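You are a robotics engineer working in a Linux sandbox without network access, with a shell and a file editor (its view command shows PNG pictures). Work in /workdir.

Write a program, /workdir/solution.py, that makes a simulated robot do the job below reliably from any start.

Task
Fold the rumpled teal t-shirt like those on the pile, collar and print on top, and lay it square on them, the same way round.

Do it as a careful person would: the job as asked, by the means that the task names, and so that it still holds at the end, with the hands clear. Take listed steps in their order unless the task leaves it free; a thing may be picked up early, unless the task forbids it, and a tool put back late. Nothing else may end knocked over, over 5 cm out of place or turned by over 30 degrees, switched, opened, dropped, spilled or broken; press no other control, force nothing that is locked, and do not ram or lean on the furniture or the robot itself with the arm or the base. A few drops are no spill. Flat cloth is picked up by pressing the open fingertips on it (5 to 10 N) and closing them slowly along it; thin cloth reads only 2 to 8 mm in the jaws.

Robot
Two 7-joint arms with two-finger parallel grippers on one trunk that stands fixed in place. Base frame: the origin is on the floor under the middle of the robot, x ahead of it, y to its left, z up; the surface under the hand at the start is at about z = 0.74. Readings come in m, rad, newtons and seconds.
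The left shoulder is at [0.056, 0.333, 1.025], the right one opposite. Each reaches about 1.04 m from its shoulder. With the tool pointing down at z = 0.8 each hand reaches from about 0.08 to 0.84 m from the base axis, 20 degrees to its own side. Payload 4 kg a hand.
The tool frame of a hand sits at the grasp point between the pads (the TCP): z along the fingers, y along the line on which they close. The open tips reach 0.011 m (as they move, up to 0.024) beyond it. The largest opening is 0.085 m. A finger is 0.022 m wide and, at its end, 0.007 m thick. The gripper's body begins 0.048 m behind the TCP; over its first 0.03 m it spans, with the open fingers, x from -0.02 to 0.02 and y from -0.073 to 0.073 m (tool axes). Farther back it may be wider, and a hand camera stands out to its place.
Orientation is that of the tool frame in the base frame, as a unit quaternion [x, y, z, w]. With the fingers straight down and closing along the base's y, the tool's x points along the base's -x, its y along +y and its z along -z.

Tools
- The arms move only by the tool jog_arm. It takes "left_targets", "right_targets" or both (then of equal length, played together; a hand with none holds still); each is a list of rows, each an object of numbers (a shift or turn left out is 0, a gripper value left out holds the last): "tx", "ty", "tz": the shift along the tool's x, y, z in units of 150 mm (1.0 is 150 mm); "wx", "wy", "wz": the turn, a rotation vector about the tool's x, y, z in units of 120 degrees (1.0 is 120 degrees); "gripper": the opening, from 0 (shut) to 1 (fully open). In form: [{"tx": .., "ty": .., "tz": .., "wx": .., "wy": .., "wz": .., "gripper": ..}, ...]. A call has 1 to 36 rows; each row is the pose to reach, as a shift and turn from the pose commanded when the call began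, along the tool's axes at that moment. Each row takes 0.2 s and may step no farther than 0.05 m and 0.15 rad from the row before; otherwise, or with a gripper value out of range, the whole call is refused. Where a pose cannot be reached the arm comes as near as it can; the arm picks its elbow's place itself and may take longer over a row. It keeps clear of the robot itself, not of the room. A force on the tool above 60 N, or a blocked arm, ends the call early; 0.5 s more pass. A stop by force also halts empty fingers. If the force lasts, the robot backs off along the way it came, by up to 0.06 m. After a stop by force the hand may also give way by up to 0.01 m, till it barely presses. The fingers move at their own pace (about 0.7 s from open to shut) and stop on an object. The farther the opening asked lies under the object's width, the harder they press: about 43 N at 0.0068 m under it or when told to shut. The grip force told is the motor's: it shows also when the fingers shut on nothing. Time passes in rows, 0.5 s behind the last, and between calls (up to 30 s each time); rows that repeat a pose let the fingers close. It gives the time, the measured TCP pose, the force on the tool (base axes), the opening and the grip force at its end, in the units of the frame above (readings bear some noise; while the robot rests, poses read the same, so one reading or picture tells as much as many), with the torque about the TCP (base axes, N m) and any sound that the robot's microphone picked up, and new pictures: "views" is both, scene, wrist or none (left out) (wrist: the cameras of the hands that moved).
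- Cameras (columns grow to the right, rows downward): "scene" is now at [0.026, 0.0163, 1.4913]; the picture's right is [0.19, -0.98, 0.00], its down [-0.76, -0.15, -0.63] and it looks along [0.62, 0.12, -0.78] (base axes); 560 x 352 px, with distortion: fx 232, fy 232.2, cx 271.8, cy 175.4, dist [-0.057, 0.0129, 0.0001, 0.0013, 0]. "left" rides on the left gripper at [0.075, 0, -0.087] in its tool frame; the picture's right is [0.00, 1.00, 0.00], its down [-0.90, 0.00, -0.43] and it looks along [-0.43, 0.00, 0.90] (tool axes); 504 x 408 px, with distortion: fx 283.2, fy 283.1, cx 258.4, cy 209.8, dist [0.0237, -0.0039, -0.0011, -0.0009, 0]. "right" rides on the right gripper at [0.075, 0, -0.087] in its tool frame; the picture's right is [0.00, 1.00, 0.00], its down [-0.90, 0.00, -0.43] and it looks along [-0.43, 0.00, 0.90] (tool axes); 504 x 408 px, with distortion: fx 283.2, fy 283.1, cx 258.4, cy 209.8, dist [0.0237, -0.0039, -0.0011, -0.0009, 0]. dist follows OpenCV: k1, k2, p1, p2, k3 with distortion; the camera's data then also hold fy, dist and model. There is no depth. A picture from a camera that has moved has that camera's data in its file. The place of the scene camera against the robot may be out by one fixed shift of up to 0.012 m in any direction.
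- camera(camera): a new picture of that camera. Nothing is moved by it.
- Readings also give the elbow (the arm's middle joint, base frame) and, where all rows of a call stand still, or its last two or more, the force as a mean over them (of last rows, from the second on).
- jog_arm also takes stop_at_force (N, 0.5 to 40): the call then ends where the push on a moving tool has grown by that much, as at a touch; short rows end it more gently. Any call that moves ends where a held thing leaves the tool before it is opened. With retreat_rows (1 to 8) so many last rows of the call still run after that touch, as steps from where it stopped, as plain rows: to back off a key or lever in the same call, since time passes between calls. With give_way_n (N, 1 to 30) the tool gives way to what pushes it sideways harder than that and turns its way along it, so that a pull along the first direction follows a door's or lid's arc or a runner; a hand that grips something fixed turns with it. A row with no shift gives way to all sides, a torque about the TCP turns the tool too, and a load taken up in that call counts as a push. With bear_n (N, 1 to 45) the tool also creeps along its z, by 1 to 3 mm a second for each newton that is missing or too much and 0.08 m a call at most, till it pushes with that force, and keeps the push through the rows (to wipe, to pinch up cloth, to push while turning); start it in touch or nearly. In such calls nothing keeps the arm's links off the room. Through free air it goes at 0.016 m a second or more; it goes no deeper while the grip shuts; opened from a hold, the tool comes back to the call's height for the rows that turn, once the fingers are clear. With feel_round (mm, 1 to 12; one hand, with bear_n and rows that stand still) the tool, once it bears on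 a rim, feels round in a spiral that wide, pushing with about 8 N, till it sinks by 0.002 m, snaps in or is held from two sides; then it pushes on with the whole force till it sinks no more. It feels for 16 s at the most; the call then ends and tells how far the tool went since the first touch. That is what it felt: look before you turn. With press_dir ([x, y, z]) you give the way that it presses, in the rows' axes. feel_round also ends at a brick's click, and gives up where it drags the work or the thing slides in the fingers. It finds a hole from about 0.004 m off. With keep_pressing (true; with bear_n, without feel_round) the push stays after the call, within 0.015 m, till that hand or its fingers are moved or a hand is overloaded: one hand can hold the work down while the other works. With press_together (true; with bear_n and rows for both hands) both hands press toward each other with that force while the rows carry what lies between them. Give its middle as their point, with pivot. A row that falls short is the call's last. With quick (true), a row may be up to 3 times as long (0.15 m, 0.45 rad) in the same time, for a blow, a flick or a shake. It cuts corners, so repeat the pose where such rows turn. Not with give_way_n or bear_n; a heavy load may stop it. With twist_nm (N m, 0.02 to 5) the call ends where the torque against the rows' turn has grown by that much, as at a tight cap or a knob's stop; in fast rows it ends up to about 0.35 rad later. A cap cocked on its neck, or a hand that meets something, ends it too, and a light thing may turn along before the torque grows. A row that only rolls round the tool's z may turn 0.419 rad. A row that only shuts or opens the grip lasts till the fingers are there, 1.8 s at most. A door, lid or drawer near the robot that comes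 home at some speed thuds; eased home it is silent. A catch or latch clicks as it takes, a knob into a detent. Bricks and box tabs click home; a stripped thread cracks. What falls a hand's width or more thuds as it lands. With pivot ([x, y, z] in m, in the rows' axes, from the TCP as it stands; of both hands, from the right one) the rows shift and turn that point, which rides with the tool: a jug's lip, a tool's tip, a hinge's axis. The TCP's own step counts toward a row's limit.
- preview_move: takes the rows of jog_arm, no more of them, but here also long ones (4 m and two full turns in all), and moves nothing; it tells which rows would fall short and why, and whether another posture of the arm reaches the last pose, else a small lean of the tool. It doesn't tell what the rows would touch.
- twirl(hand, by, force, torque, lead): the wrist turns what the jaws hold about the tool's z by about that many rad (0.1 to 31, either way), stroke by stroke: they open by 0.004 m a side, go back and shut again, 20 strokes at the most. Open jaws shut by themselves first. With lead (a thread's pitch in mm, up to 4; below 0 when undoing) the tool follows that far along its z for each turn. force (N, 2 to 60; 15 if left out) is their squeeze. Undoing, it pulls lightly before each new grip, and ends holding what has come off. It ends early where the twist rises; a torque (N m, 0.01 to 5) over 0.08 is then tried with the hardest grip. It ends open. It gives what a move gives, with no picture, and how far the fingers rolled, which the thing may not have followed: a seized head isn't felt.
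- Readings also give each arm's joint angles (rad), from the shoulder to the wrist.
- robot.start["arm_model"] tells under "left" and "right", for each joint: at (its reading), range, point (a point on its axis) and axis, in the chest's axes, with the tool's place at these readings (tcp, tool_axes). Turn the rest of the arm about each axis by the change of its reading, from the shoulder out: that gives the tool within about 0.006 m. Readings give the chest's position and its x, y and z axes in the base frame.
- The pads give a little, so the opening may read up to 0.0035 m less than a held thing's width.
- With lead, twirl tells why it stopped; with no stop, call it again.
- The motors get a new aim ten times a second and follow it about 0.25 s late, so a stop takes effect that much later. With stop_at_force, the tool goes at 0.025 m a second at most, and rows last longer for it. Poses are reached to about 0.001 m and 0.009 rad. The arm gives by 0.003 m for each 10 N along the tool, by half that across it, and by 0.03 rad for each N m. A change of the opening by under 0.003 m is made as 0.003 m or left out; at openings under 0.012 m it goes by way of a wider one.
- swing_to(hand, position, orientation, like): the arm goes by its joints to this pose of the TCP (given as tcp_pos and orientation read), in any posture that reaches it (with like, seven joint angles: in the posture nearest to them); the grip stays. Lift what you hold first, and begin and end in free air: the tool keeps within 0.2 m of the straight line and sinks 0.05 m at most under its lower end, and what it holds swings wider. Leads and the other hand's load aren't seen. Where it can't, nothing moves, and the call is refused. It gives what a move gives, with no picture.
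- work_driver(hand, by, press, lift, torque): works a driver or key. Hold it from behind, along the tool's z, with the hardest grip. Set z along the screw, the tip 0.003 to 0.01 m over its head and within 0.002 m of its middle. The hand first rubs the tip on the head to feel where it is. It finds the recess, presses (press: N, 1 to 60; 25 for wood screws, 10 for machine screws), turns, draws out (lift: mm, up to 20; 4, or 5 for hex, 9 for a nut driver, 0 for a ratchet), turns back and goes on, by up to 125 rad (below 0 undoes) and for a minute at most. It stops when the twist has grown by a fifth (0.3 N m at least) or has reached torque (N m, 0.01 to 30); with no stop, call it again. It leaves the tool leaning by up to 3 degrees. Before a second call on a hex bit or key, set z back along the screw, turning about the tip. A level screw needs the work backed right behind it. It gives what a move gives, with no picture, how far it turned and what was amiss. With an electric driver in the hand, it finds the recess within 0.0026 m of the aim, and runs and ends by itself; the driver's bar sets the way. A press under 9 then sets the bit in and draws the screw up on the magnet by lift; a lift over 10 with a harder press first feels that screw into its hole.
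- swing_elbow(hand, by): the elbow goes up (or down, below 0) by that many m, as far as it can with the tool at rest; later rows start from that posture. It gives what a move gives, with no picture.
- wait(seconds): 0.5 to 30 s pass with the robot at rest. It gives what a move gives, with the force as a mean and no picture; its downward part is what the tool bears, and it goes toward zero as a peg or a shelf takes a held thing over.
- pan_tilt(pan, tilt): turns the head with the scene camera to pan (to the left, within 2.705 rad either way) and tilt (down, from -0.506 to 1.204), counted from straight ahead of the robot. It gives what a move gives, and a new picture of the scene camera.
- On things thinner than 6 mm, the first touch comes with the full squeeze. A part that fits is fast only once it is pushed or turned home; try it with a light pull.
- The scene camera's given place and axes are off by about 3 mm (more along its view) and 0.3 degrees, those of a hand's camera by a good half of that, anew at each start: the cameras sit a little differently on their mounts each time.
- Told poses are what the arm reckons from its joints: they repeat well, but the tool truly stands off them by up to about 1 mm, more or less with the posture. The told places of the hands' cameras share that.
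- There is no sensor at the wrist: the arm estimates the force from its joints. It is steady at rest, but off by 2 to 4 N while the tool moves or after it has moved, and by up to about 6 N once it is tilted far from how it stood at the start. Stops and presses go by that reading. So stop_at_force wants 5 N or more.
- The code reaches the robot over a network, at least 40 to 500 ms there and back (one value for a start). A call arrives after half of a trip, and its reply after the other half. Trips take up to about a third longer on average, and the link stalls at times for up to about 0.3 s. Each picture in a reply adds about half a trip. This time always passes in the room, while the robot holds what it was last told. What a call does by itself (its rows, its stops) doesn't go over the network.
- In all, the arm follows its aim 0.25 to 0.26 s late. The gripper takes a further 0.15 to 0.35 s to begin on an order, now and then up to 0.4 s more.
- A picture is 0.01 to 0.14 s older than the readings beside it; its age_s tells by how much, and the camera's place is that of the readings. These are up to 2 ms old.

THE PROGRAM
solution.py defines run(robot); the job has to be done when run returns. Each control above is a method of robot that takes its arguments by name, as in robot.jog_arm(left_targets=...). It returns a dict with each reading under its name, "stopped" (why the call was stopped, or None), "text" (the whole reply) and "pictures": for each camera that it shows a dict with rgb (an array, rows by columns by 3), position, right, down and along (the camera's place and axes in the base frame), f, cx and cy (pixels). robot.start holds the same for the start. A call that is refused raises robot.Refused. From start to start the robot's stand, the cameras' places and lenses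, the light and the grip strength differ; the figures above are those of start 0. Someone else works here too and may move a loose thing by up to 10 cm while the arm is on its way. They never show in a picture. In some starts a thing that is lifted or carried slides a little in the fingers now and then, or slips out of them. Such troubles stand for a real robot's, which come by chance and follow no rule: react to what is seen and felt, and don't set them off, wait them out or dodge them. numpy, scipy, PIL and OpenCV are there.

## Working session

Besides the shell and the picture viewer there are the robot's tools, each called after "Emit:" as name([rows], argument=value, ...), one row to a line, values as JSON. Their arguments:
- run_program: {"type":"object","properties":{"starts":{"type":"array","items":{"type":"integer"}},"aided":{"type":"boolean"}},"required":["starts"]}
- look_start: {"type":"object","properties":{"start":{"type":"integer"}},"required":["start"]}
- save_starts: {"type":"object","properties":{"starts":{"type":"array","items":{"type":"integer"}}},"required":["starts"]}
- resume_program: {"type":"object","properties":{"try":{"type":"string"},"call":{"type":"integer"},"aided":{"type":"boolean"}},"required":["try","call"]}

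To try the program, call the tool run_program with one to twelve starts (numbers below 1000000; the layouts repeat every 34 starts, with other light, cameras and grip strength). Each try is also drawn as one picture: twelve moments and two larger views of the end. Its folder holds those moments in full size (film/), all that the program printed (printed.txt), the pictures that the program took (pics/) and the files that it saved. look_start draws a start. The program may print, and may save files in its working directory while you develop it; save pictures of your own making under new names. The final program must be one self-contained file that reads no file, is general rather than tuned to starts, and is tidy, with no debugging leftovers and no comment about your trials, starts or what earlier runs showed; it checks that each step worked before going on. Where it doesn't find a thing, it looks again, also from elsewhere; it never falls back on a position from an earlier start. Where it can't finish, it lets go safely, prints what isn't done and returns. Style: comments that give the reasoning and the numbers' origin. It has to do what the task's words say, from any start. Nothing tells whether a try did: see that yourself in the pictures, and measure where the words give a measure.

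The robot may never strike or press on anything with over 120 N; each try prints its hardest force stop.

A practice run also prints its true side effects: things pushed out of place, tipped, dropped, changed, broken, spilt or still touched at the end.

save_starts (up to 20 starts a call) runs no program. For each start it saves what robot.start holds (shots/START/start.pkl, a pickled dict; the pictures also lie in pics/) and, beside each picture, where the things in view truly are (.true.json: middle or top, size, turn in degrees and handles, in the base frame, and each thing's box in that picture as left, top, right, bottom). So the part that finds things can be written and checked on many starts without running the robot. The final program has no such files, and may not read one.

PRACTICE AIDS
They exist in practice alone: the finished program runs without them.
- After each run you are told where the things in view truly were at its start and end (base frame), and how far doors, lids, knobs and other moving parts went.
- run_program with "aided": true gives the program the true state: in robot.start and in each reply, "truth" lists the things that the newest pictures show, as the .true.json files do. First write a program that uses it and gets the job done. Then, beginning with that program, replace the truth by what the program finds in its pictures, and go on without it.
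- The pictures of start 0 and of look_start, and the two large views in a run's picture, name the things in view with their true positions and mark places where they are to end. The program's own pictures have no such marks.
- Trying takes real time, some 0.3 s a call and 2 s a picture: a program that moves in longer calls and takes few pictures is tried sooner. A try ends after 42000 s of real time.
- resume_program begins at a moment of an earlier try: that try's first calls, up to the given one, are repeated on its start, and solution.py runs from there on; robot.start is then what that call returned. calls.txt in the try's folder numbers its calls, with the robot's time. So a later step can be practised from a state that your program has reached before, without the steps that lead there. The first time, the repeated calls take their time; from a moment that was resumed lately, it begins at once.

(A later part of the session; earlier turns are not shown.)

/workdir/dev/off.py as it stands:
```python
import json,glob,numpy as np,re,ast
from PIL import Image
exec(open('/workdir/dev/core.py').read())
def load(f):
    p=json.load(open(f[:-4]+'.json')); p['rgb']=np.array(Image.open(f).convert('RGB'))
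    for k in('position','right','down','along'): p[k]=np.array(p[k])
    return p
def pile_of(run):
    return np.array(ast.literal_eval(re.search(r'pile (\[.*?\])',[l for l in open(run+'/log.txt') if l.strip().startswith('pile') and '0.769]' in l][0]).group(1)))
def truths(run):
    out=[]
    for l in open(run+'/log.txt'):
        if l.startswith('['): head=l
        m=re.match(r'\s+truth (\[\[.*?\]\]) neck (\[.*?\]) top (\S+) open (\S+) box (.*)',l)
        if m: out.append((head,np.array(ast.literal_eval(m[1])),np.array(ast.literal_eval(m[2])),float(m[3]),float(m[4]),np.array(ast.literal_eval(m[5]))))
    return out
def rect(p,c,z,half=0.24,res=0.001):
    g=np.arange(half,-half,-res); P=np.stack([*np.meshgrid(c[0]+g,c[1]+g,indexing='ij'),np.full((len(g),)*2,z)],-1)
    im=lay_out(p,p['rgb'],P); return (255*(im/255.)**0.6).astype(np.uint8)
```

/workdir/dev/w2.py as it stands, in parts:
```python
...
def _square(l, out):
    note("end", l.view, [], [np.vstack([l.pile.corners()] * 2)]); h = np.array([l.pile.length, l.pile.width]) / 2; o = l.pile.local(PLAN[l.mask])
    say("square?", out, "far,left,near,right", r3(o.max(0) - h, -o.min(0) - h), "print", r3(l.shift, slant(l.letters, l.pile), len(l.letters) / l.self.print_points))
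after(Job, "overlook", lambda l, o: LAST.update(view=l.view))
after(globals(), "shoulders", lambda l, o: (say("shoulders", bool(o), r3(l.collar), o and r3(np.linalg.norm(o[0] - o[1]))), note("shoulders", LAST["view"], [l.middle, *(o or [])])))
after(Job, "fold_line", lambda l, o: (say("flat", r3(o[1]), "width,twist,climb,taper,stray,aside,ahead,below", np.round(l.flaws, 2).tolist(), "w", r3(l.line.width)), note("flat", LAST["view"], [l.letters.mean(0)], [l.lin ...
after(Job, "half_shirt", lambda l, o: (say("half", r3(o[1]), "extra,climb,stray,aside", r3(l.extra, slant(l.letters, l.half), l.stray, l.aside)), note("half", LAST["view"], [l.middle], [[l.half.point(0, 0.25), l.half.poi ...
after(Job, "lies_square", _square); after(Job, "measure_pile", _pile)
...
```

View /workdir/dev/t.png

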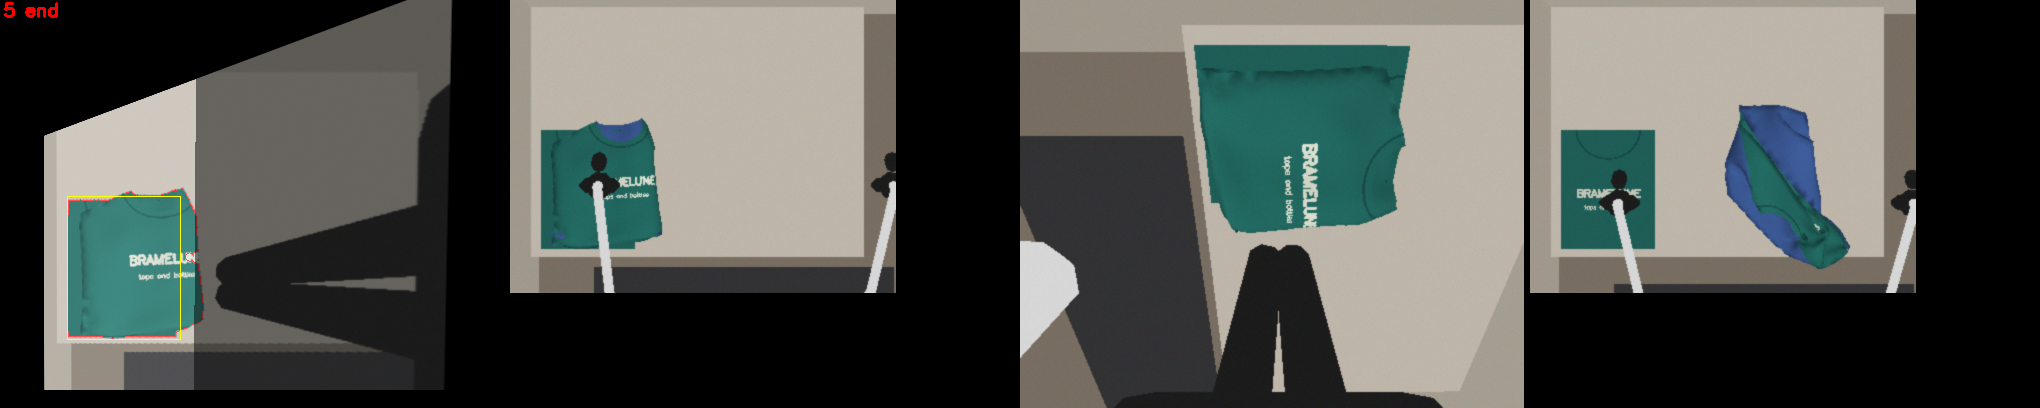

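```bash
cd /workdir/dev; cp work.py old/work_015.py; cp core.py old/core_015.py; cat core.py work.py w2.py > ../solution.py; python -m py_compile ../solution.py; awk 'length>120' core.py work.py
```

```text
(no output)
```

Emit:
run_program(starts=[118,119,120,121,122,123,124,125,126,127,128,129], aided=false)

```text
start 118: the program ran to its end; ended at 256 s after 78 calls; force stops 0; side effects: none; picture: runs/015_start118/film.png
truly, at the start (base frame, m): teal t-shirt middle [0.512, 0.023, 0.781], its own corners (two of the hem, then the upper outer ends) [[0.461, 0.157, 0.742], [0.526, 0.034, 0.741], [0.398, 0.042, 0.743], [0.53, 0.126, 0.741]], the middle of its top edge [0.591, -0.092, 0.749], 13% lying open; folded teal t-shirt middle [0.453, 0.466, 0.769], turned -89.0 degrees; folded teal t-shirt middle [0.459, 0.473, 0.75], turned -91.0 degrees
truly, at the end (base frame, m): teal t-shirt middle [0.438, 0.468, 0.791], its own corners (two of the hem, then the upper outer ends) [[0.577, 0.493, 0.791], [0.579, 0.448, 0.781], [0.51, 0.517, 0.788], [0.432, 0.439, 0.78]], the middle of its top edge [0.616, 0.477, 0.781], 28% lying open
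The shirt lies folded and square on the pile.

start 119: the program ran to its end; ended at 268 s after 78 calls; force stops 0; side effects: none; picture: runs/015_start119/film.png
truly, at the start (base frame, m): teal t-shirt middle [0.564, 0.022, 0.781], its own corners (two of the hem, then the upper outer ends) [[0.43, 0.07, 0.742], [0.566, 0.039, 0.741], [0.476, -0.052, 0.743], [0.498, 0.102, 0.741]], the middle of its top edge [0.704, 0.007, 0.749], 13% lying open; folded teal t-shirt middle [0.503, 0.466, 0.769], turned -89.0 degrees; folded teal t-shirt middle [0.509, 0.473, 0.75], turned -91.0 degrees
truly, at the end (base frame, m): teal t-shirt middle [0.489, 0.463, 0.794], its own corners (two of the hem, then the upper outer ends) [[0.596, 0.423, 0.78], [0.616, 0.393, 0.794], [0.538, 0.516, 0.801], [0.536, 0.432, 0.78]], the middle of its top edge [0.679, 0.473, 0.781], 28% lying open
The shirt lies folded and square on the pile.

start 120: the program ran to its end; ended at 344 s after 107 calls; force stops 0; side effects: none; picture: runs/015_start120/film.png
truly, at the start (base frame, m): teal t-shirt middle [0.515, 0.071, 0.781], its own corners (two of the hem, then the upper outer ends) [[0.378, 0.112, 0.742], [0.515, 0.089, 0.741], [0.431, -0.008, 0.743], [0.443, 0.148, 0.741]], the middle of its top edge [0.655, 0.065, 0.749], 13% lying open; folded teal t-shirt middle [0.453, 0.516, 0.769], turned -89.0 degrees; folded teal t-shirt middle [0.459, 0.523, 0.75], turned -91.0 degrees
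truly, at the end (base frame, m): teal t-shirt middle [0.429, 0.523, 0.79], its own corners (two of the hem, then the upper outer ends) [[0.526, 0.543, 0.781], [0.551, 0.481, 0.789], [0.509, 0.585, 0.793], [0.442, 0.493, 0.78]], the middle of its top edge [0.612, 0.52, 0.781], 29% lying open
The shirt lies folded and square on the pile.

start 121: the program ran to its end; ended at 683 s after 206 calls; force stops 0; side effects: none; picture: runs/015_start121/film.png
truly, at the start (base frame, m): teal t-shirt middle [0.464, 0.029, 0.781], its own corners (two of the hem, then the upper outer ends) [[0.604, 0.055, 0.742], [0.472, 0.013, 0.741], [0.502, 0.137, 0.743], [0.562, -0.007, 0.741]], the middle of its top edge [0.336, -0.03, 0.749], 13% lying open; folded teal t-shirt middle [0.403, 0.466, 0.769], turned -89.0 degrees; folded teal t-shirt middle [0.409, 0.473, 0.75], turned -91.0 degrees
truly, at the end (base frame, m): teal t-shirt middle [0.383, 0.466, 0.792], its own corners (two of the hem, then the upper outer ends) [[0.493, 0.459, 0.781], [0.515, 0.429, 0.792], [0.455, 0.489, 0.796], [0.413, 0.41, 0.78]], the middle of its top edge [0.566, 0.459, 0.781], 28% lying open
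The shirt is not halved neatly; beginning anew.
The shirt is not spread neatly; beginning anew.
The shirt is not spread neatly; beginning anew.
The shirt is not spread neatly; beginning anew.
The shirt lies folded and square on the pile.

start 122: the program ran to its end; ended at 297 s after 86 calls; force stops 0; side effects: none; picture: runs/015_start122/film.png
truly, at the start (base frame, m): teal t-shirt middle [0.562, 0.028, 0.781], its own corners (two of the hem, then the upper outer ends) [[0.677, 0.112, 0.742], [0.576, 0.017, 0.741], [0.55, 0.142, 0.743], [0.666, 0.038, 0.741]], the middle of its top edge [0.473, -0.08, 0.749], 13% lying open; folded teal t-shirt middle [0.503, 0.466, 0.769], turned -89.0 degrees; folded teal t-shirt middle [0.509, 0.473, 0.75], turned -91.0 degrees
truly, at the end (base frame, m): teal t-shirt middle [0.492, 0.473, 0.791], its own corners (two of the hem, then the upper outer ends) [[0.595, 0.468, 0.784], [0.62, 0.42, 0.787], [0.564, 0.518, 0.79], [0.547, 0.414, 0.78]], the middle of its top edge [0.683, 0.47, 0.781], 29% lying open
The shirt lies folded and square on the pile.

start 123: the program ran to its end; ended at 275 s after 90 calls; force stops 0; side effects: none; picture: runs/015_start123/film.png
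truly, at the start (base frame, m): teal t-shirt middle [0.518, 0.078, 0.781], its own corners (two of the hem, then the upper outer ends) [[0.587, -0.047, 0.742], [0.505, 0.065, 0.741], [0.633, 0.075, 0.743], [0.514, -0.027, 0.741]], the middle of its top edge [0.423, 0.181, 0.749], 13% lying open; folded teal t-shirt middle [0.453, 0.516, 0.769], turned -89.0 degrees; folded teal t-shirt middle [0.459, 0.523, 0.75], turned -91.0 degrees
truly, at the end (base frame, m): teal t-shirt middle [0.437, 0.522, 0.79], its own corners (two of the hem, then the upper outer ends) [[0.563, 0.539, 0.782], [0.561, 0.491, 0.784], [0.518, 0.586, 0.789], [0.446, 0.504, 0.78]], the middle of its top edge [0.624, 0.523, 0.781], 29% lying open
The shirt lies folded and square on the pile.

start 124: the program ran to its end; ended at 627 s after 204 calls; force stops 0; side effects: none; picture: runs/015_start124/film.png
truly, at the start (base frame, m): teal t-shirt middle [0.463, 0.022, 0.781], its own corners (two of the hem, then the upper outer ends) [[0.367, 0.128, 0.742], [0.472, 0.037, 0.741], [0.35, -0.002, 0.743], [0.442, 0.125, 0.741]], the middle of its top edge [0.579, -0.056, 0.749], 13% lying open; folded teal t-shirt middle [0.403, 0.466, 0.769], turned -89.0 degrees; folded teal t-shirt middle [0.409, 0.473, 0.75], turned -91.0 degrees
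truly, at the end (base frame, m): teal t-shirt middle [0.393, 0.467, 0.791], its own corners (two of the hem, then the upper outer ends) [[0.509, 0.531, 0.785], [0.472, 0.453, 0.792], [0.488, 0.511, 0.794], [0.447, 0.428, 0.78]], the middle of its top edge [0.586, 0.454, 0.78], 29% lying open; folded teal t-shirt middle [0.403, 0.466, 0.769], turned -89.0 degrees; folded teal t-shirt middle [0.409, 0.473, 0.75], turned -91.0 degrees
The shirt is not halved neatly; beginning anew.
The shirt is not spread neatly; beginning anew.
The shirt is not spread neatly; beginning anew.
Not done: the shirt lies on the pile, but not neatly.

start 125: the program ran to its end; ended at 673 s after 199 calls; force stops 0; side effects: none; picture: runs/015_start125/film.png
truly, at the start (base frame, m): teal t-shirt middle [0.517, 0.079, 0.781], its own corners (two of the hem, then the upper outer ends) [[0.632, -0.005, 0.742], [0.511, 0.062, 0.741], [0.622, 0.125, 0.743], [0.558, -0.017, 0.741]], the middle of its top edge [0.387, 0.131, 0.749], 13% lying open; folded teal t-shirt middle [0.453, 0.516, 0.769], turned -89.0 degrees; folded teal t-shirt middle [0.459, 0.523, 0.75], turned -91.0 degrees
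truly, at the end (base frame, m): teal t-shirt middle [0.432, 0.516, 0.791], its own corners (two of the hem, then the upper outer ends) [[0.558, 0.536, 0.781], [0.569, 0.472, 0.783], [0.481, 0.556, 0.788], [0.451, 0.474, 0.78]], the middle of its top edge [0.605, 0.516, 0.783], 29% lying open
The shirt is not spread neatly; beginning anew.
The shirt is not spread neatly; beginning anew.
The shirt lies folded and square on the pile.

start 126: the program ran to its end; ended at 242 s after 78 calls; force stops 0; side effects: none; picture: runs/015_start126/film.png
truly, at the start (base frame, m): teal t-shirt middle [0.462, 0.023, 0.781], its own corners (two of the hem, then the upper outer ends) [[0.388, 0.144, 0.742], [0.474, 0.036, 0.741], [0.347, 0.02, 0.743], [0.461, 0.127, 0.741]], the middle of its top edge [0.562, -0.076, 0.749], 13% lying open; folded teal t-shirt middle [0.404, 0.466, 0.769], turned -89.0 degrees; folded teal t-shirt middle [0.409, 0.472, 0.75], turned -91.0 degrees
truly, at the end (base frame, m): teal t-shirt middle [0.398, 0.467, 0.791], its own corners (two of the hem, then the upper outer ends) [[0.53, 0.486, 0.781], [0.533, 0.434, 0.781], [0.477, 0.512, 0.793], [0.414, 0.429, 0.78]], the middle of its top edge [0.577, 0.464, 0.781], 28% lying open
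The shirt lies folded and square on the pile.

start 127: the program ran to its end; ended at 271 s after 78 calls; force stops 0; side effects: none; picture: runs/015_start127/film.png
truly, at the start (base frame, m): teal t-shirt middle [0.512, 0.073, 0.781], its own corners (two of the hem, then the upper outer ends) [[0.44, 0.196, 0.742], [0.524, 0.086, 0.741], [0.397, 0.073, 0.743], [0.513, 0.177, 0.741]], the middle of its top edge [0.61, -0.028, 0.749], 13% lying open; folded teal t-shirt middle [0.453, 0.516, 0.769], turned -89.0 degrees; folded teal t-shirt middle [0.459, 0.523, 0.75], turned -91.0 degrees
truly, at the end (base frame, m): teal t-shirt middle [0.445, 0.518, 0.791], its own corners (two of the hem, then the upper outer ends) [[0.574, 0.514, 0.781], [0.597, 0.452, 0.783], [0.485, 0.575, 0.789], [0.508, 0.451, 0.78]], the middle of its top edge [0.626, 0.509, 0.781], 28% lying open
The shirt lies folded and square on the pile.

start 128: the program ran to its end; ended at 620 s after 171 calls; force stops 0; side effects: none; picture: runs/015_start128/film.png
truly, at the start (base frame, m): teal t-shirt middle [0.463, 0.022, 0.781], its own corners (two of the hem, then the upper outer ends) [[0.354, 0.114, 0.742], [0.47, 0.038, 0.741], [0.354, -0.017, 0.743], [0.429, 0.121, 0.741]], the middle of its top edge [0.589, -0.04, 0.749], 13% lying open; folded teal t-shirt middle [0.403, 0.466, 0.769], turned -89.0 degrees; folded teal t-shirt middle [0.409, 0.473, 0.75], turned -91.0 degrees
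truly, at the end (base frame, m): teal t-shirt middle [0.389, 0.461, 0.792], its own corners (two of the hem, then the upper outer ends) [[0.486, 0.46, 0.787], [0.498, 0.379, 0.793], [0.456, 0.484, 0.789], [0.432, 0.395, 0.78]], the middle of its top edge [0.574, 0.442, 0.781], 28% lying open
The shirt is not spread neatly; beginning anew.
The shirt lies folded and square on the pile.

start 129: the program ran to its end; ended at 524 s after 138 calls; force stops 0; side effects: none; picture: runs/015_start129/film.png
truly, at the start (base frame, m): teal t-shirt middle [0.463, 0.022, 0.781], its own corners (two of the hem, then the upper outer ends) [[0.359, 0.119, 0.742], [0.471, 0.038, 0.741], [0.353, -0.011, 0.743], [0.434, 0.122, 0.741]], the middle of its top edge [0.585, -0.047, 0.749], 13% lying open; folded teal t-shirt middle [0.404, 0.466, 0.769], turned -89.0 degrees; folded teal t-shirt middle [0.409, 0.472, 0.75], turned -91.0 degrees
truly, at the end (base frame, m): teal t-shirt middle [0.481, 0.002, 0.765], its own corners (two of the hem, then the upper outer ends) [[0.616, 0.117, 0.746], [0.562, 0.056, 0.745], [0.584, -0.014, 0.744], [0.459, -0.005, 0.782]], the middle of its top edge [0.382, -0.142, 0.78], 22% lying open; folded teal t-shirt middle [0.416, 0.455, 0.769], turned -84.0 degrees; folded teal t-shirt middle [0.409, 0.472, 0.75], turned -91.0 degrees
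Setback: stopped in row 4 (right hand): the held thing left the tool; the commanded pose is now the measured one
The shirt is not spread neatly; beginning anew.
The shirt is not spread neatly; beginning anew.
Setback: stopped in row 28 (left hand): the held thing left the tool; the commanded pose is now the measured one
Not done: the shirt is neither folded nor laid square on the pile.
```

```bash
cd /workdir/runs; for s in 118 119 120 121 122 123 124 125 126 127 128 129; do echo "#### $s  real $(grep -E '^[0-9]+ \[' 015_start$s/log.txt | tail -1 | cut -d' ' -f2)"; grep == 015_start$s/log.txt | grep -v -E '== (table|pat_down|halve -> |stack -> )' | sed -e 's/width,twist,climb,taper,stray,aside,ahead,below//' -e 's/extra,climb,stray,aside//' -e 's/== //' -e 's/far,left,near,right//' | cut -c1-110 | tr '\n' ';' | sed -e 's/spread -> None spread/\nSPREAD/g' -e 's/shake_out -> True spread/\n  shaken/g'; echo; done; cat ../dev/v1.py
```

```text
#### 118  real [255.2|11013]
grip [8.4];grip [6.1];span 0.546;grip [6.8];hem [0.346, -0.163] tries 1;span 0.379;
SPREAD 120;shoulders True [0.172] [0.346];grip [5.7, 6.1];span 0.361;
  shaken 152;flat [0.67]  [0.37, 0.0, 0.05, 0.07, 0.19, 0.6, 0.67, -0.36] w [0.437];grip [3.0, 5.7];span 0.426;half [0.638]  [0.002, 0.005, 0.001, 0.03];grip [7.2, 8.4];square? True  [0.004, 0.005, -0.0, 0.004] print [0.006, -0.023, -0.045, 0.915];
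#### 119  real [266.9|11717]
grip [8.8];grip [7.1];span 0.491;grip [6.5];hem [0.259, -0.103] tries 1;span 0.311;
SPREAD 122;shoulders True [0.179] [0.328];grip [7.1, 2.4];span 0.408;
  shaken 160;flat [0.371]  [0.06, 0.37, 0.22, 0.13, 0.16, 0.0, 0.32, 0.14] w [0.457];grip [3.6, 6.0];span 0.429;half [0.416]  [0.008, 0.002, 0.002, 0.0];grip [8.0, 8.0];square? True  [0.021, -0.001, 0.001, 0.002] print [0.015, -0.014, 0.014, 0.959];
#### 120  real [343.4|14077]
grip [4.0];grip [5.9];span 0.467;grip [4.4];span 0.563;grip [3.5];span 0.558;grip [4.0];hem [0.23, 0.18] tries 3;span 0.32;
SPREAD 175;shoulders True [0.171] [0.279];grip [4.0, 3.3];span 0.422;
  shaken 210;flat [1.285]  [0.37, 0.04, 0.03, 0.09, 0.11, 1.0, 1.29, -0.39] w [0.475];shoulders True [0.178] [0.368];grip [4.4, 4.0];span 0.345;
  shaken 247;flat [1.003]  [0.69, 0.12, 0.46, 0.44, 0.32, 0.2, 1.0, -0.53] w [0.427];grip [5.3, 3.5];span 0.43;half [0.632]  [0.013, 0.019, 0.002, 0.02];grip [6.8, 6.4];square? True  [0.007, 0.014, 0.009, 0.002] print [0.015, -0.024, -0.04, 0.866];
#### 121  real [682.4|23690]
grip [6.8];grip [7.6];span 0.45;grip [3.2];hem [0.254, 0.017] tries 1;span 0.27;
SPREAD 114;shoulders True [0.185] [0.268];grip [7.9, 7.6];span 0.52;
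  shaken 148;flat [1.153]  [0.14, 1.15, 0.42, 0.33, 0.15, 1.0, 0.99, -0.33] w [0.46];shoulders True [0.172] [0.359];grip [7.9, 7.2];span 0.401;
  shaken 185;flat [0.444]  [0.44, 0.09, 0.1, 0.05, 0.2, 0.2, 0.2, -0.39] w [0.474];grip [7.2, 4.3];span 0.446;half [1.554]  [0.031, 0.011, 0.002, 0.005];grip [2.2];grip [2.5];span 0.72;grip [6.1];hem [0.3, -0.193] tries 1;span 0.348;
SPREAD 309;grip [6.8];grip [7.9];span 0.631;grip [3.6];hem [0.302, -0.206] tries 1;span 0.447;
SPREAD 392;grip [3.6];grip [6.8];span 0.72;grip [3.6];hem [0.372, 0.089] tries 1;span 0.52;
SPREAD 471;shoulders False [0.265] None;shake_out -> False spread 476;grip [7.6];grip [6.8];span 0.674;grip [3.2];hem [0.294, -0.239] tries 1;span 0.419;
SPREAD 557;shoulders True [0.158] [0.358];grip [7.9, 3.6];span 0.355;
  shaken 589;flat [0.809]  [0.1, 0.81, 0.75, 0.08, 0.17, 0.0, 0.54, 0.19] w [0.459];grip [3.6, 6.8];span 0.431;half [0.362]  [0.005, -0.054, 0.001, 0.0];grip [7.6, 8.3];square? True  [0.007, -0.001, 0.007, 0.002] print [0.014, -0.009, -0.087, 0.908];
#### 122  real [296.1|12772]
grip [7.4];grip [7.0];span 0.498;grip [4.7];span 0.581;grip [4.3];hem [0.332, -0.17] tries 2;span 0.427;
SPREAD 156;shoulders True [0.189] [0.358];grip [6.2, 4.3];span 0.349;
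  shaken 189;flat [0.497]  [0.04, 0.5, 0.22, 0.14, 0.1, 0.2, 0.26, 0.08] w [0.456];grip [4.3, 8.6];span 0.428;half [0.792]  [0.016, 0.021, 0.002, -0.005];grip [6.6, 7.0];square? True  [0.014, 0.005, 0.005, -0.005] print [0.023, -0.0, -0.001, 0.952];
#### 123  real [274.8|11978]
grip [7.2];grip [5.2];span 0.572;grip [2.9];hem [0.346, 0.163] tries 1;span 0.415;
SPREAD 114;shoulders True [0.165] [0.362];grip [3.2, 5.2];span 0.377;
  shaken 144;flat [1.208]  [0.27, 1.21, 0.72, 0.36, 0.12, 0.2, 1.13, -0.49] w [0.467];shoulders True [0.176] [0.363];grip [4.9, 6.5];span 0.347;
  shaken 178;flat [0.956]  [0.33, 0.96, 0.77, 0.18, 0.14, 0.0, 0.91, -0.45] w [0.47];grip [6.5, 5.9];span 0.442;half [0.506]  [0.01, 0.002, 0.001, 0.015];grip [7.2, 6.5];square? True  [0.012, 0.009, 0.001, 0.002] print [0.013, -0.024, -0.063, 0.876];
#### 124  real [626.8|22326]
grip [6.1];grip [4.4];span 0.539;grip [6.1];hem [0.264, -0.148] tries 1;span 0.349;
SPREAD 110;shoulders True [0.149] [0.317];grip [7.1, 3.6];span 0.333;
  shaken 139;flat [1.596]  [0.63, 1.6, 0.11, 0.62, 0.24, 0.6, 1.16, -0.34] w [0.426];shoulders True [0.161] [0.353];grip [6.7, 7.1];span 0.353;
  shaken 172;flat [0.628]  [0.31, 0.47, 0.19, 0.19, 0.41, 0.0, 0.63, 0.28] w [0.468];grip [2.3, 6.3];span 0.44;half [1.209]  [0.024, 0.01, 0.002, 0.0];grip [4.4];grip [6.7];span 0.453;grip [3.2];hem [0.308, 0.068] tries 1;span 0.349;
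SPREAD 285;shoulders False [0.243] None;shake_out -> False spread 289;grip [5.7];grip [8.4];span 0.485;grip [3.2];span 0.489;grip [3.6];hem [0.369, -0.171] tries 2;span 0.52;
SPREAD 390;shoulders False [0.288] None;shake_out -> False spread 395;grip [6.7];grip [4.4];span 0.624;grip [2.3];span 0.605;grip [4.0];hem [0.285, -0.057] tries 2;span 0.296;
SPREAD 498;shoulders True [0.197] [0.337];grip [3.6, 3.6];span 0.396;
  shaken 528;flat [0.8]  [0.34, 0.03, 0.04, 0.28, 0.21, 0.8, 0.18, -0.42] w [0.465];grip [3.2, 6.3];span 0.437;half [1.348]  [0.027, -0.038, 0.001, 0.02];grip [7.1, 7.6];square? False  [0.019, 0.002, 0.004, 0.007] print [0.034, -0.024, 0.034, 1.065];put_down -> None stacked 624;
#### 125  real [672.8|22070]
grip [6.7];grip [5.3];span 0.532;grip [3.6];hem [0.376, 0.172] tries 1;span 0.449;
SPREAD 121;shoulders True [0.165] [0.302];grip [5.3, 4.8];span 0.338;
  shaken 156;flat [1.724]  [0.42, 1.72, 0.1, 0.31, 0.14, 0.4, 1.52, -0.68] w [0.436];shoulders True [0.159] [0.332];grip [4.8, 6.5];span 0.327;
  shaken 195;flat [1.462]  [0.22, 1.46, 0.4, 0.21, 0.28, 0.4, 1.46, -0.25] w [0.445];shoulders True [0.156] [0.341];grip [5.3, 7.2];span 0.344;
  shaken 235;flat [1.382]  [0.02, 1.01, 0.02, 0.01, 0.12, 0.8, 1.38, -0.38] w [0.456];grip [6.0];grip [6.5];span 0.647;grip [4.0];hem [0.239, -0.157] tries 1;span 0.329;
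SPREAD 338;shoulders True [0.182] [0.253];grip [5.6, 2.9];span 0.246;
  shaken 371;flat [2.198]  [2.2, 1.7, 0.54, 0.62, 0.12, 0.6, 1.37, -0.69] w [0.356];shoulders True [0.168] [0.256];grip [6.7, 1.9];span 0.264;
  shaken 411;flat [2.2]  [2.2, 0.99, 0.76, 0.08, 0.09, 0.2, 1.05, 0.08] w [0.356];shoulders True [0.169] [0.266];grip [6.7, 1.9];span 0.263;
  shaken 451;flat [1.903]  [1.9, 0.88, 0.69, 0.09, 0.21, 0.4, 1.03, -0.13] w [0.369];grip [6.7];grip [2.4];span 0.667;grip [4.8];hem [0.305, 0.17] tries 1;span 0.387;
SPREAD 543;shoulders True [0.168] [0.311];grip [3.2, 5.6];span 0.313;
  shaken 575;flat [0.958]  [0.66, 0.28, 0.01, 0.2, 0.13, 0.2, 0.96, -0.69] w [0.425];grip [4.0, 7.9];span 0.427;half [0.374]  [-0.001, 0.056, 0.001, 0.005];grip [7.2, 7.2];square? True  [-0.006, 0.006, 0.006, 0.007] print [-0.0, -0.011, -0.018, 0.914];
#### 126  real [241.4|10861]
grip [7.9];grip [6.4];span 0.535;grip [3.3];hem [0.31, -0.176] tries 1;span 0.408;
SPREAD 116;shoulders True [0.174] [0.357];grip [5.3, 5.5];span 0.357;
  shaken 148;flat [0.629]  [0.09, 0.07, 0.17, 0.1, 0.21, 0.4, 0.63, -0.06] w [0.446];grip [5.5, 6.8];span 0.422;half [0.426]  [-0.001, -0.032, 0.001, 0.02];grip [7.3, 8.4];square? True  [0.009, 0.002, -0.001, 0.002] print [0.015, -0.019, -0.043, 1.032];
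#### 127  real [270.4|11696]
grip [7.4];grip [5.9];span 0.57;grip [2.3];hem [0.328, -0.153] tries 1;span 0.405;
SPREAD 128;shoulders True [0.179] [0.358];grip [3.5, 3.1];span 0.348;
  shaken 163;flat [0.541]  [0.04, 0.21, 0.54, 0.15, 0.12, 0.2, 0.5, -0.27] w [0.46];grip [5.5, 5.1];span 0.432;half [0.426]  [0.005, 0.016, 0.001, -0.02];grip [7.0, 6.6];square? True  [0.009, -0.003, -0.006, 0.002] print [0.018, 0.004, -0.009, 0.933];
#### 128  real [618.9|20383]
grip [8.8];grip [5.9];span 0.562;grip [3.6];hem [0.316, -0.173] tries 1;span 0.405;
SPREAD 132;shoulders True [0.173] [0.347];grip [4.0, 6.5];span 0.367;
  shaken 169;flat [1.498]  [0.39, 1.5, 0.32, 0.21, 0.17, 0.0, 0.81, -0.08] w [0.441];shoulders True [0.173] [0.357];grip [6.5, 4.9];span 0.362;
  shaken 213;flat [1.229]  [0.21, 1.23, 0.04, 0.38, 0.2, 0.4, 0.72, 0.3] w [0.449];shoulders True [0.175] [0.349];grip [5.9, 6.5];span 0.355;
  shaken 257;flat [1.307]  [0.24, 1.31, 0.25, 0.35, 0.12, 1.0, 0.99, 0.4] w [0.447];grip [6.5];grip [7.2];span 0.658;grip [5.6];span 0.639;grip [5.9];hem [0.344, -0.164] tries 2;span 0.447;
SPREAD 388;shoulders True [0.157] [0.312];grip [4.3, 6.8];span 0.354;
  shaken 425;flat [1.89]  [0.63, 1.89, 0.32, 0.36, 0.94, 0.6, 1.25, -0.04] w [0.43];shoulders True [0.157] [0.338];grip [4.0, 6.5];span 0.329;
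  shaken 466;flat [1.464]  [0.38, 1.46, 0.09, 0.18, 0.31, 1.2, 1.17, -0.25] w [0.441];shoulders True [0.161] [0.343];grip [4.9, 4.0];span 0.328;
  shaken 507;flat [1.691]  [0.0, 1.69, 0.22, 0.07, 0.13, 1.0, 1.08, -0.38] w [0.458];flat [1.689]  [0.0, 1.69, 0.17, 0.06, 0.15, 1.2, 1.12, -0.38] w [0.458];grip [3.2, 4.0];span 0.43;half [0.957]  [0.015, 0.028, 0.001, -0.045];grip [8.5, 7.6];square? True  [0.007, -0.001, 0.002, 0.007] print [0.027, 0.018, 0.031, 0.97];
#### 129  real [523.1|19164]
grip [6.8];grip [3.6];span 0.546;grip [2.3];hem [0.269, -0.194] tries 1;span 0.337;
SPREAD 125;shoulders True [0.155] [0.326];grip [6.5, 6.5];span 0.333;
  shaken 162;flat [0.874]  [0.77, 0.87, 0.12, 0.31, 0.22, 0.2, 0.69, -0.19] w [0.419];grip [6.8, 7.9];stretch raised Upset('stopped in row 4 (right hand): the held thing left the tool; the commanded pose is now t;halve raised Upset('stopped in row 4 (right hand): the held thing left the tool; the commanded pose is now the;put_down -> None rumpled 192;grip [4.3];grip [4.9];span 0.5;grip [6.8];hem [0.45, 0.136] tries 1;span 0.52;
SPREAD 282;shoulders False [0.31] None;shake_out -> False spread 288;grip [7.2];grip [6.8];span 0.633;grip [8.8];span 0.593;grip [5.6];span 0.429;grip [8.8];hem [0.395, 0.141] tries 3;span 0.469;
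SPREAD 450;shoulders False [0.225] None;shake_out -> False spread 455;grip [5.6];grip [7.9];stretch raised Upset('stopped in row 28 (left hand): the held thing left the tool; the commanded pose is now t;take_hem raised Upset('stopped in row 28 (left hand): the held thing left the tool; the commanded pose is now ;spread raised Upset('stopped in row 28 (left hand): the held thing left the tool; the commanded pose is now th;put_down -> None rumpled 515;put_down -> None rumpled 521;
from off import *
import sys
ims=[]; run0=sys.argv[1]
def fin(im,t,pts=()):
    px=lambda q:(int(240-q[1]*1000),int(240-q[0]*1000))
    cv2.rectangle(im,px((0.186,0.143)),px((-0.186,-0.143)),(255,255,0),1)
    for q in pts: cv2.circle(im,px(q),4,(255,0,0),-1)
    cv2.putText(im,t,(3,18),0,0.6,(255,0,0),2); return im
S=sys.argv[2].split(',')
run=f'/workdir/runs/{run0}_start{S[0]}'; c=pile_of(run)
ims.append(fin(rect(load(sorted(glob.glob(run+'/pics/*_left.png'))[3]),c,0.775),'pile'))
for s in S:
    run=f'/workdir/runs/{run0}_start{s}'; c=pile_of(run); t=[a for a in truths(run) if a[3]<0.9][-1]
    ims.append(fin(rect(load(sorted(glob.glob(run+'/pics/*_left.png'))[int(sys.argv[3]) if len(sys.argv)>3 else -1]),c,0.797),f'{s} top {t[3]}',[*(t[5]-c),t[2]-c]))
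ims+=[ims[0]*0]*(-len(ims)%4)
Image.fromarray(np.vstack([np.hstack(ims[i:i+4]) for i in range(0,len(ims),4)])).save('t.png')
```

```bash
cd /workdir/dev; cat > v11.py <<'E'
from off import *
import sys
def pile_c(s): return np.array(json.load(open(f'/workdir/shots/{int(s)%34}/pics/000_scene.true.json'))['things'][1]['centre'])
ims=[]; run0=sys.argv[1]
def fin(im,t):
    px=lambda q:(int(240-q[1]*1000),int(240-q[0]*1000))
    cv2.rectangle(im,px((0.186,0.143)),px((-0.186,-0.143)),(255,255,0),1); cv2.line(im,(240,30),(240,70),(255,255,0),1)
    cv2.putText(im,t,(3,18),0,0.6,(255,0,0),2); return im
S=sys.argv[2].split(',')
run=f'/workdir/runs/{run0}_start{S[0]}'; c=pile_c(S[0])
ims.append(fin(rect(load(sorted(glob.glob(run+'/pics/*_left.png'))[3]),c,0.775),'pile'))
for s in S:
    run=f'/workdir/runs/{run0}_start{s}'; c=pile_c(s)
    ims.append(fin(rect(load(sorted(glob.glob(run+'/pics/*_left.png'))[-1]),c,0.795),f'{s}'))
ims+=[ims[0]*0]*(-len(ims)%4)
Image.fromarray(np.vstack([np.hstack(ims[i:i+4]) for i in range(0,len(ims),4)])).save('t.png')
E
python v11.py 015 118,119,120,121,122,123,124,125,126,127,128
```

```text
(no output)
```

View /workdir/dev/t.png

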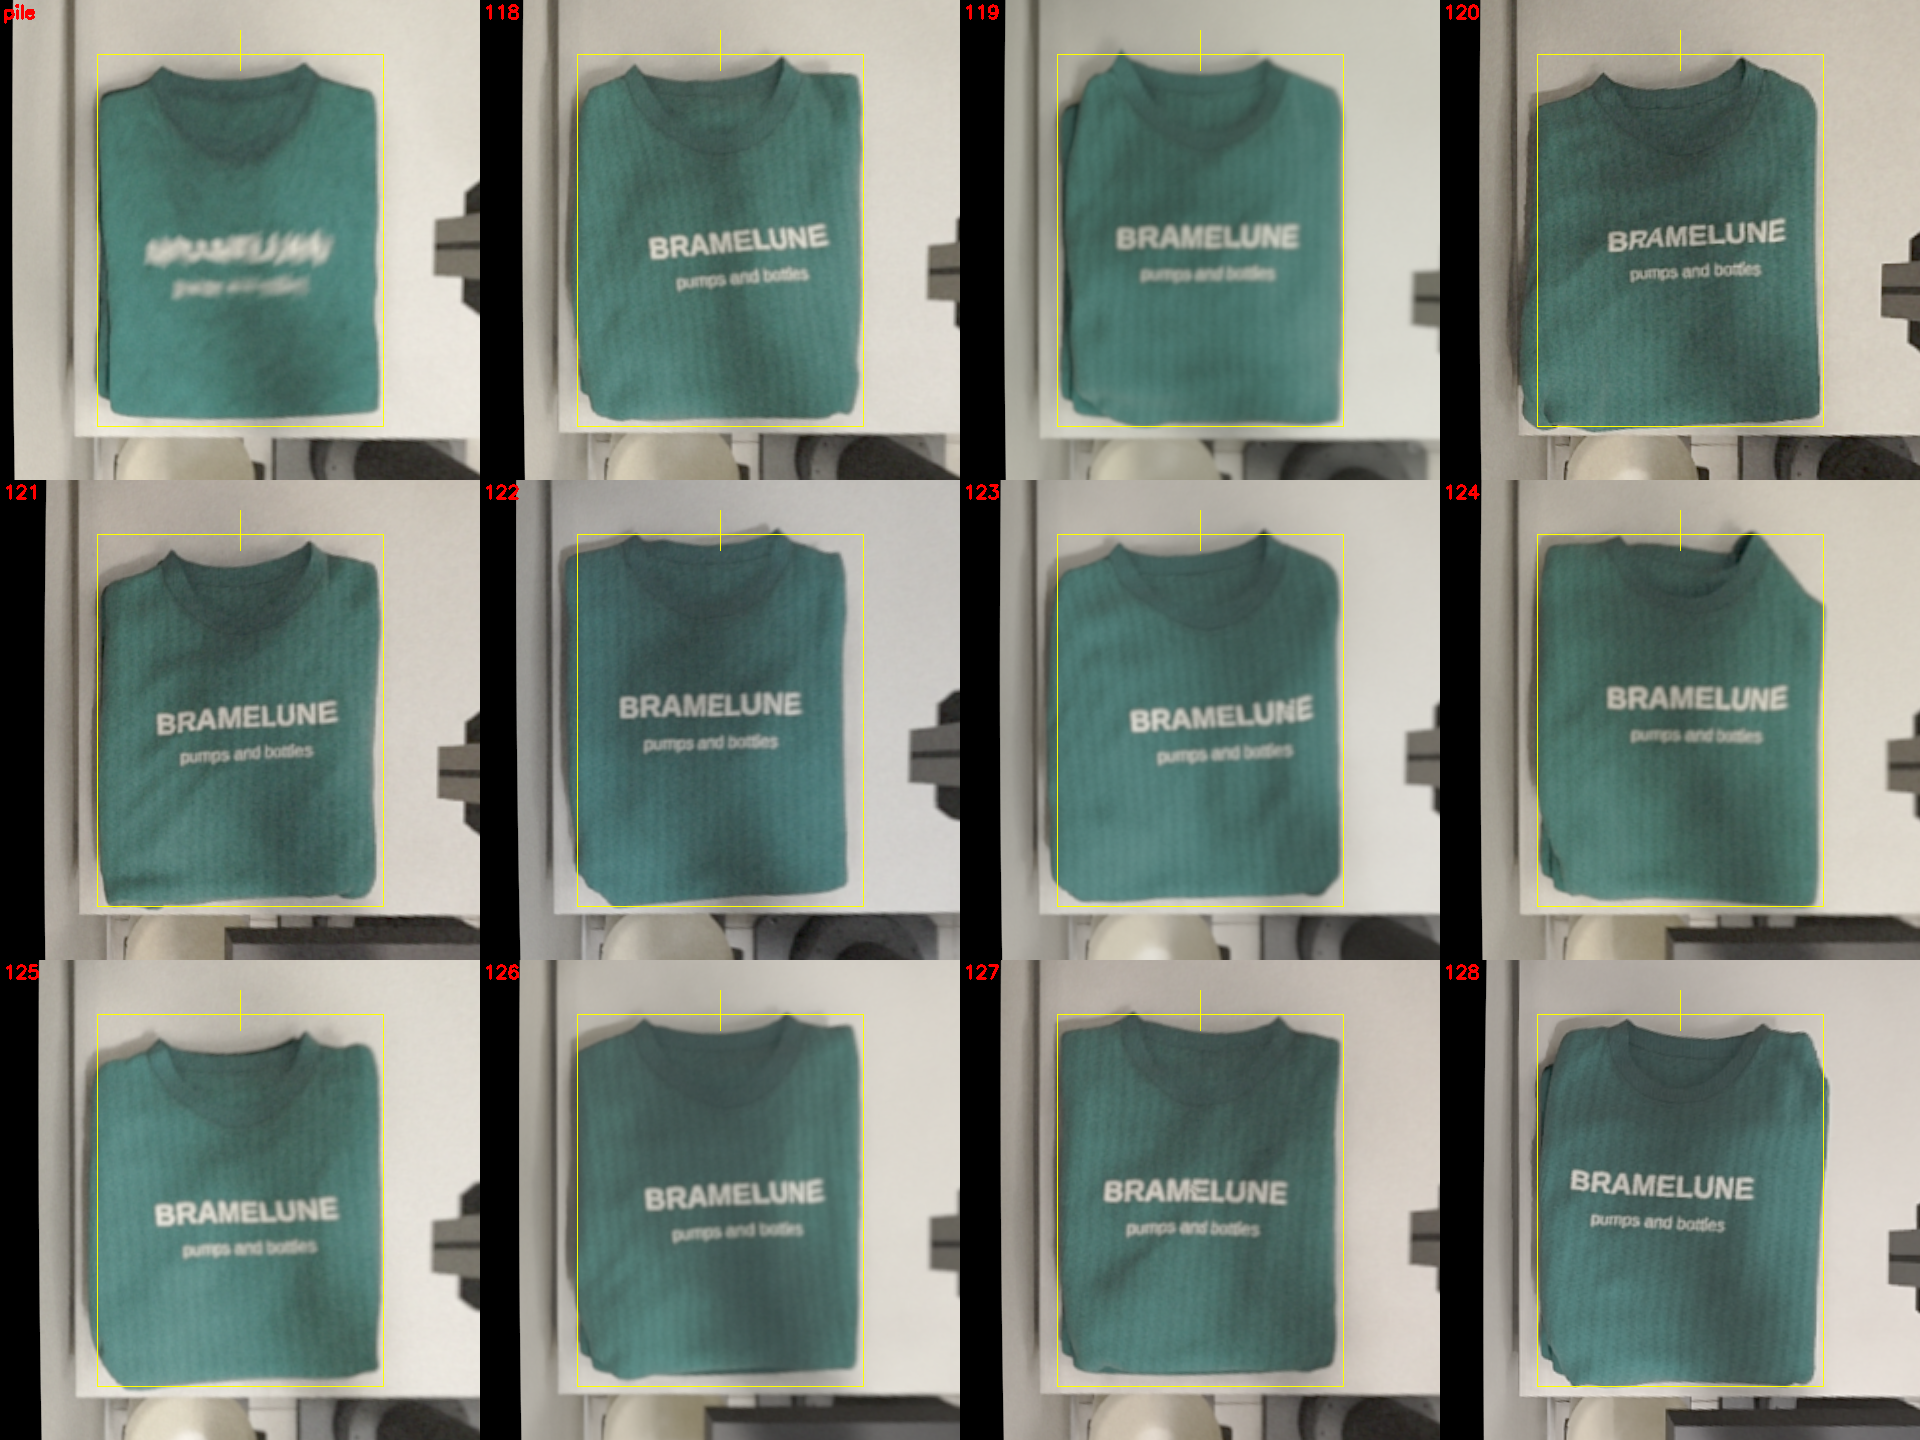

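```bash
cd /workdir/dev; cat > v12.py <<'E'
import sys,glob,re
from PIL import Image,ImageDraw
run=f'/workdir/runs/{sys.argv[1]}_start{sys.argv[2]}'
fs=sorted(glob.glob(run+'/n*.png'),key=lambda f:int(re.search(r'/n(\d+)_',f)[1]))
skip=sys.argv[3].split(',') if len(sys.argv)>3 else []
fs=[f for f in fs if not any(k in f.split('/')[-1] for k in skip if k)]
if len(sys.argv)>4: a,b=map(int,sys.argv[4].split(':')); fs=[f for f in fs if a<=int(re.search(r'/n(\d+)_',f)[1])<=b]
w,h=340,260; cols=6
S=Image.new('RGB',(w*cols,h*-(-len(fs)//cols)))
for k,f in enumerate(fs): S.paste(Image.open(f).resize((w,h),Image.LANCZOS),(w*(k%cols),h*(k//cols)))
S.save('t.png')
E
python v12.py 015 121 pile
```

```text
(no output)
```

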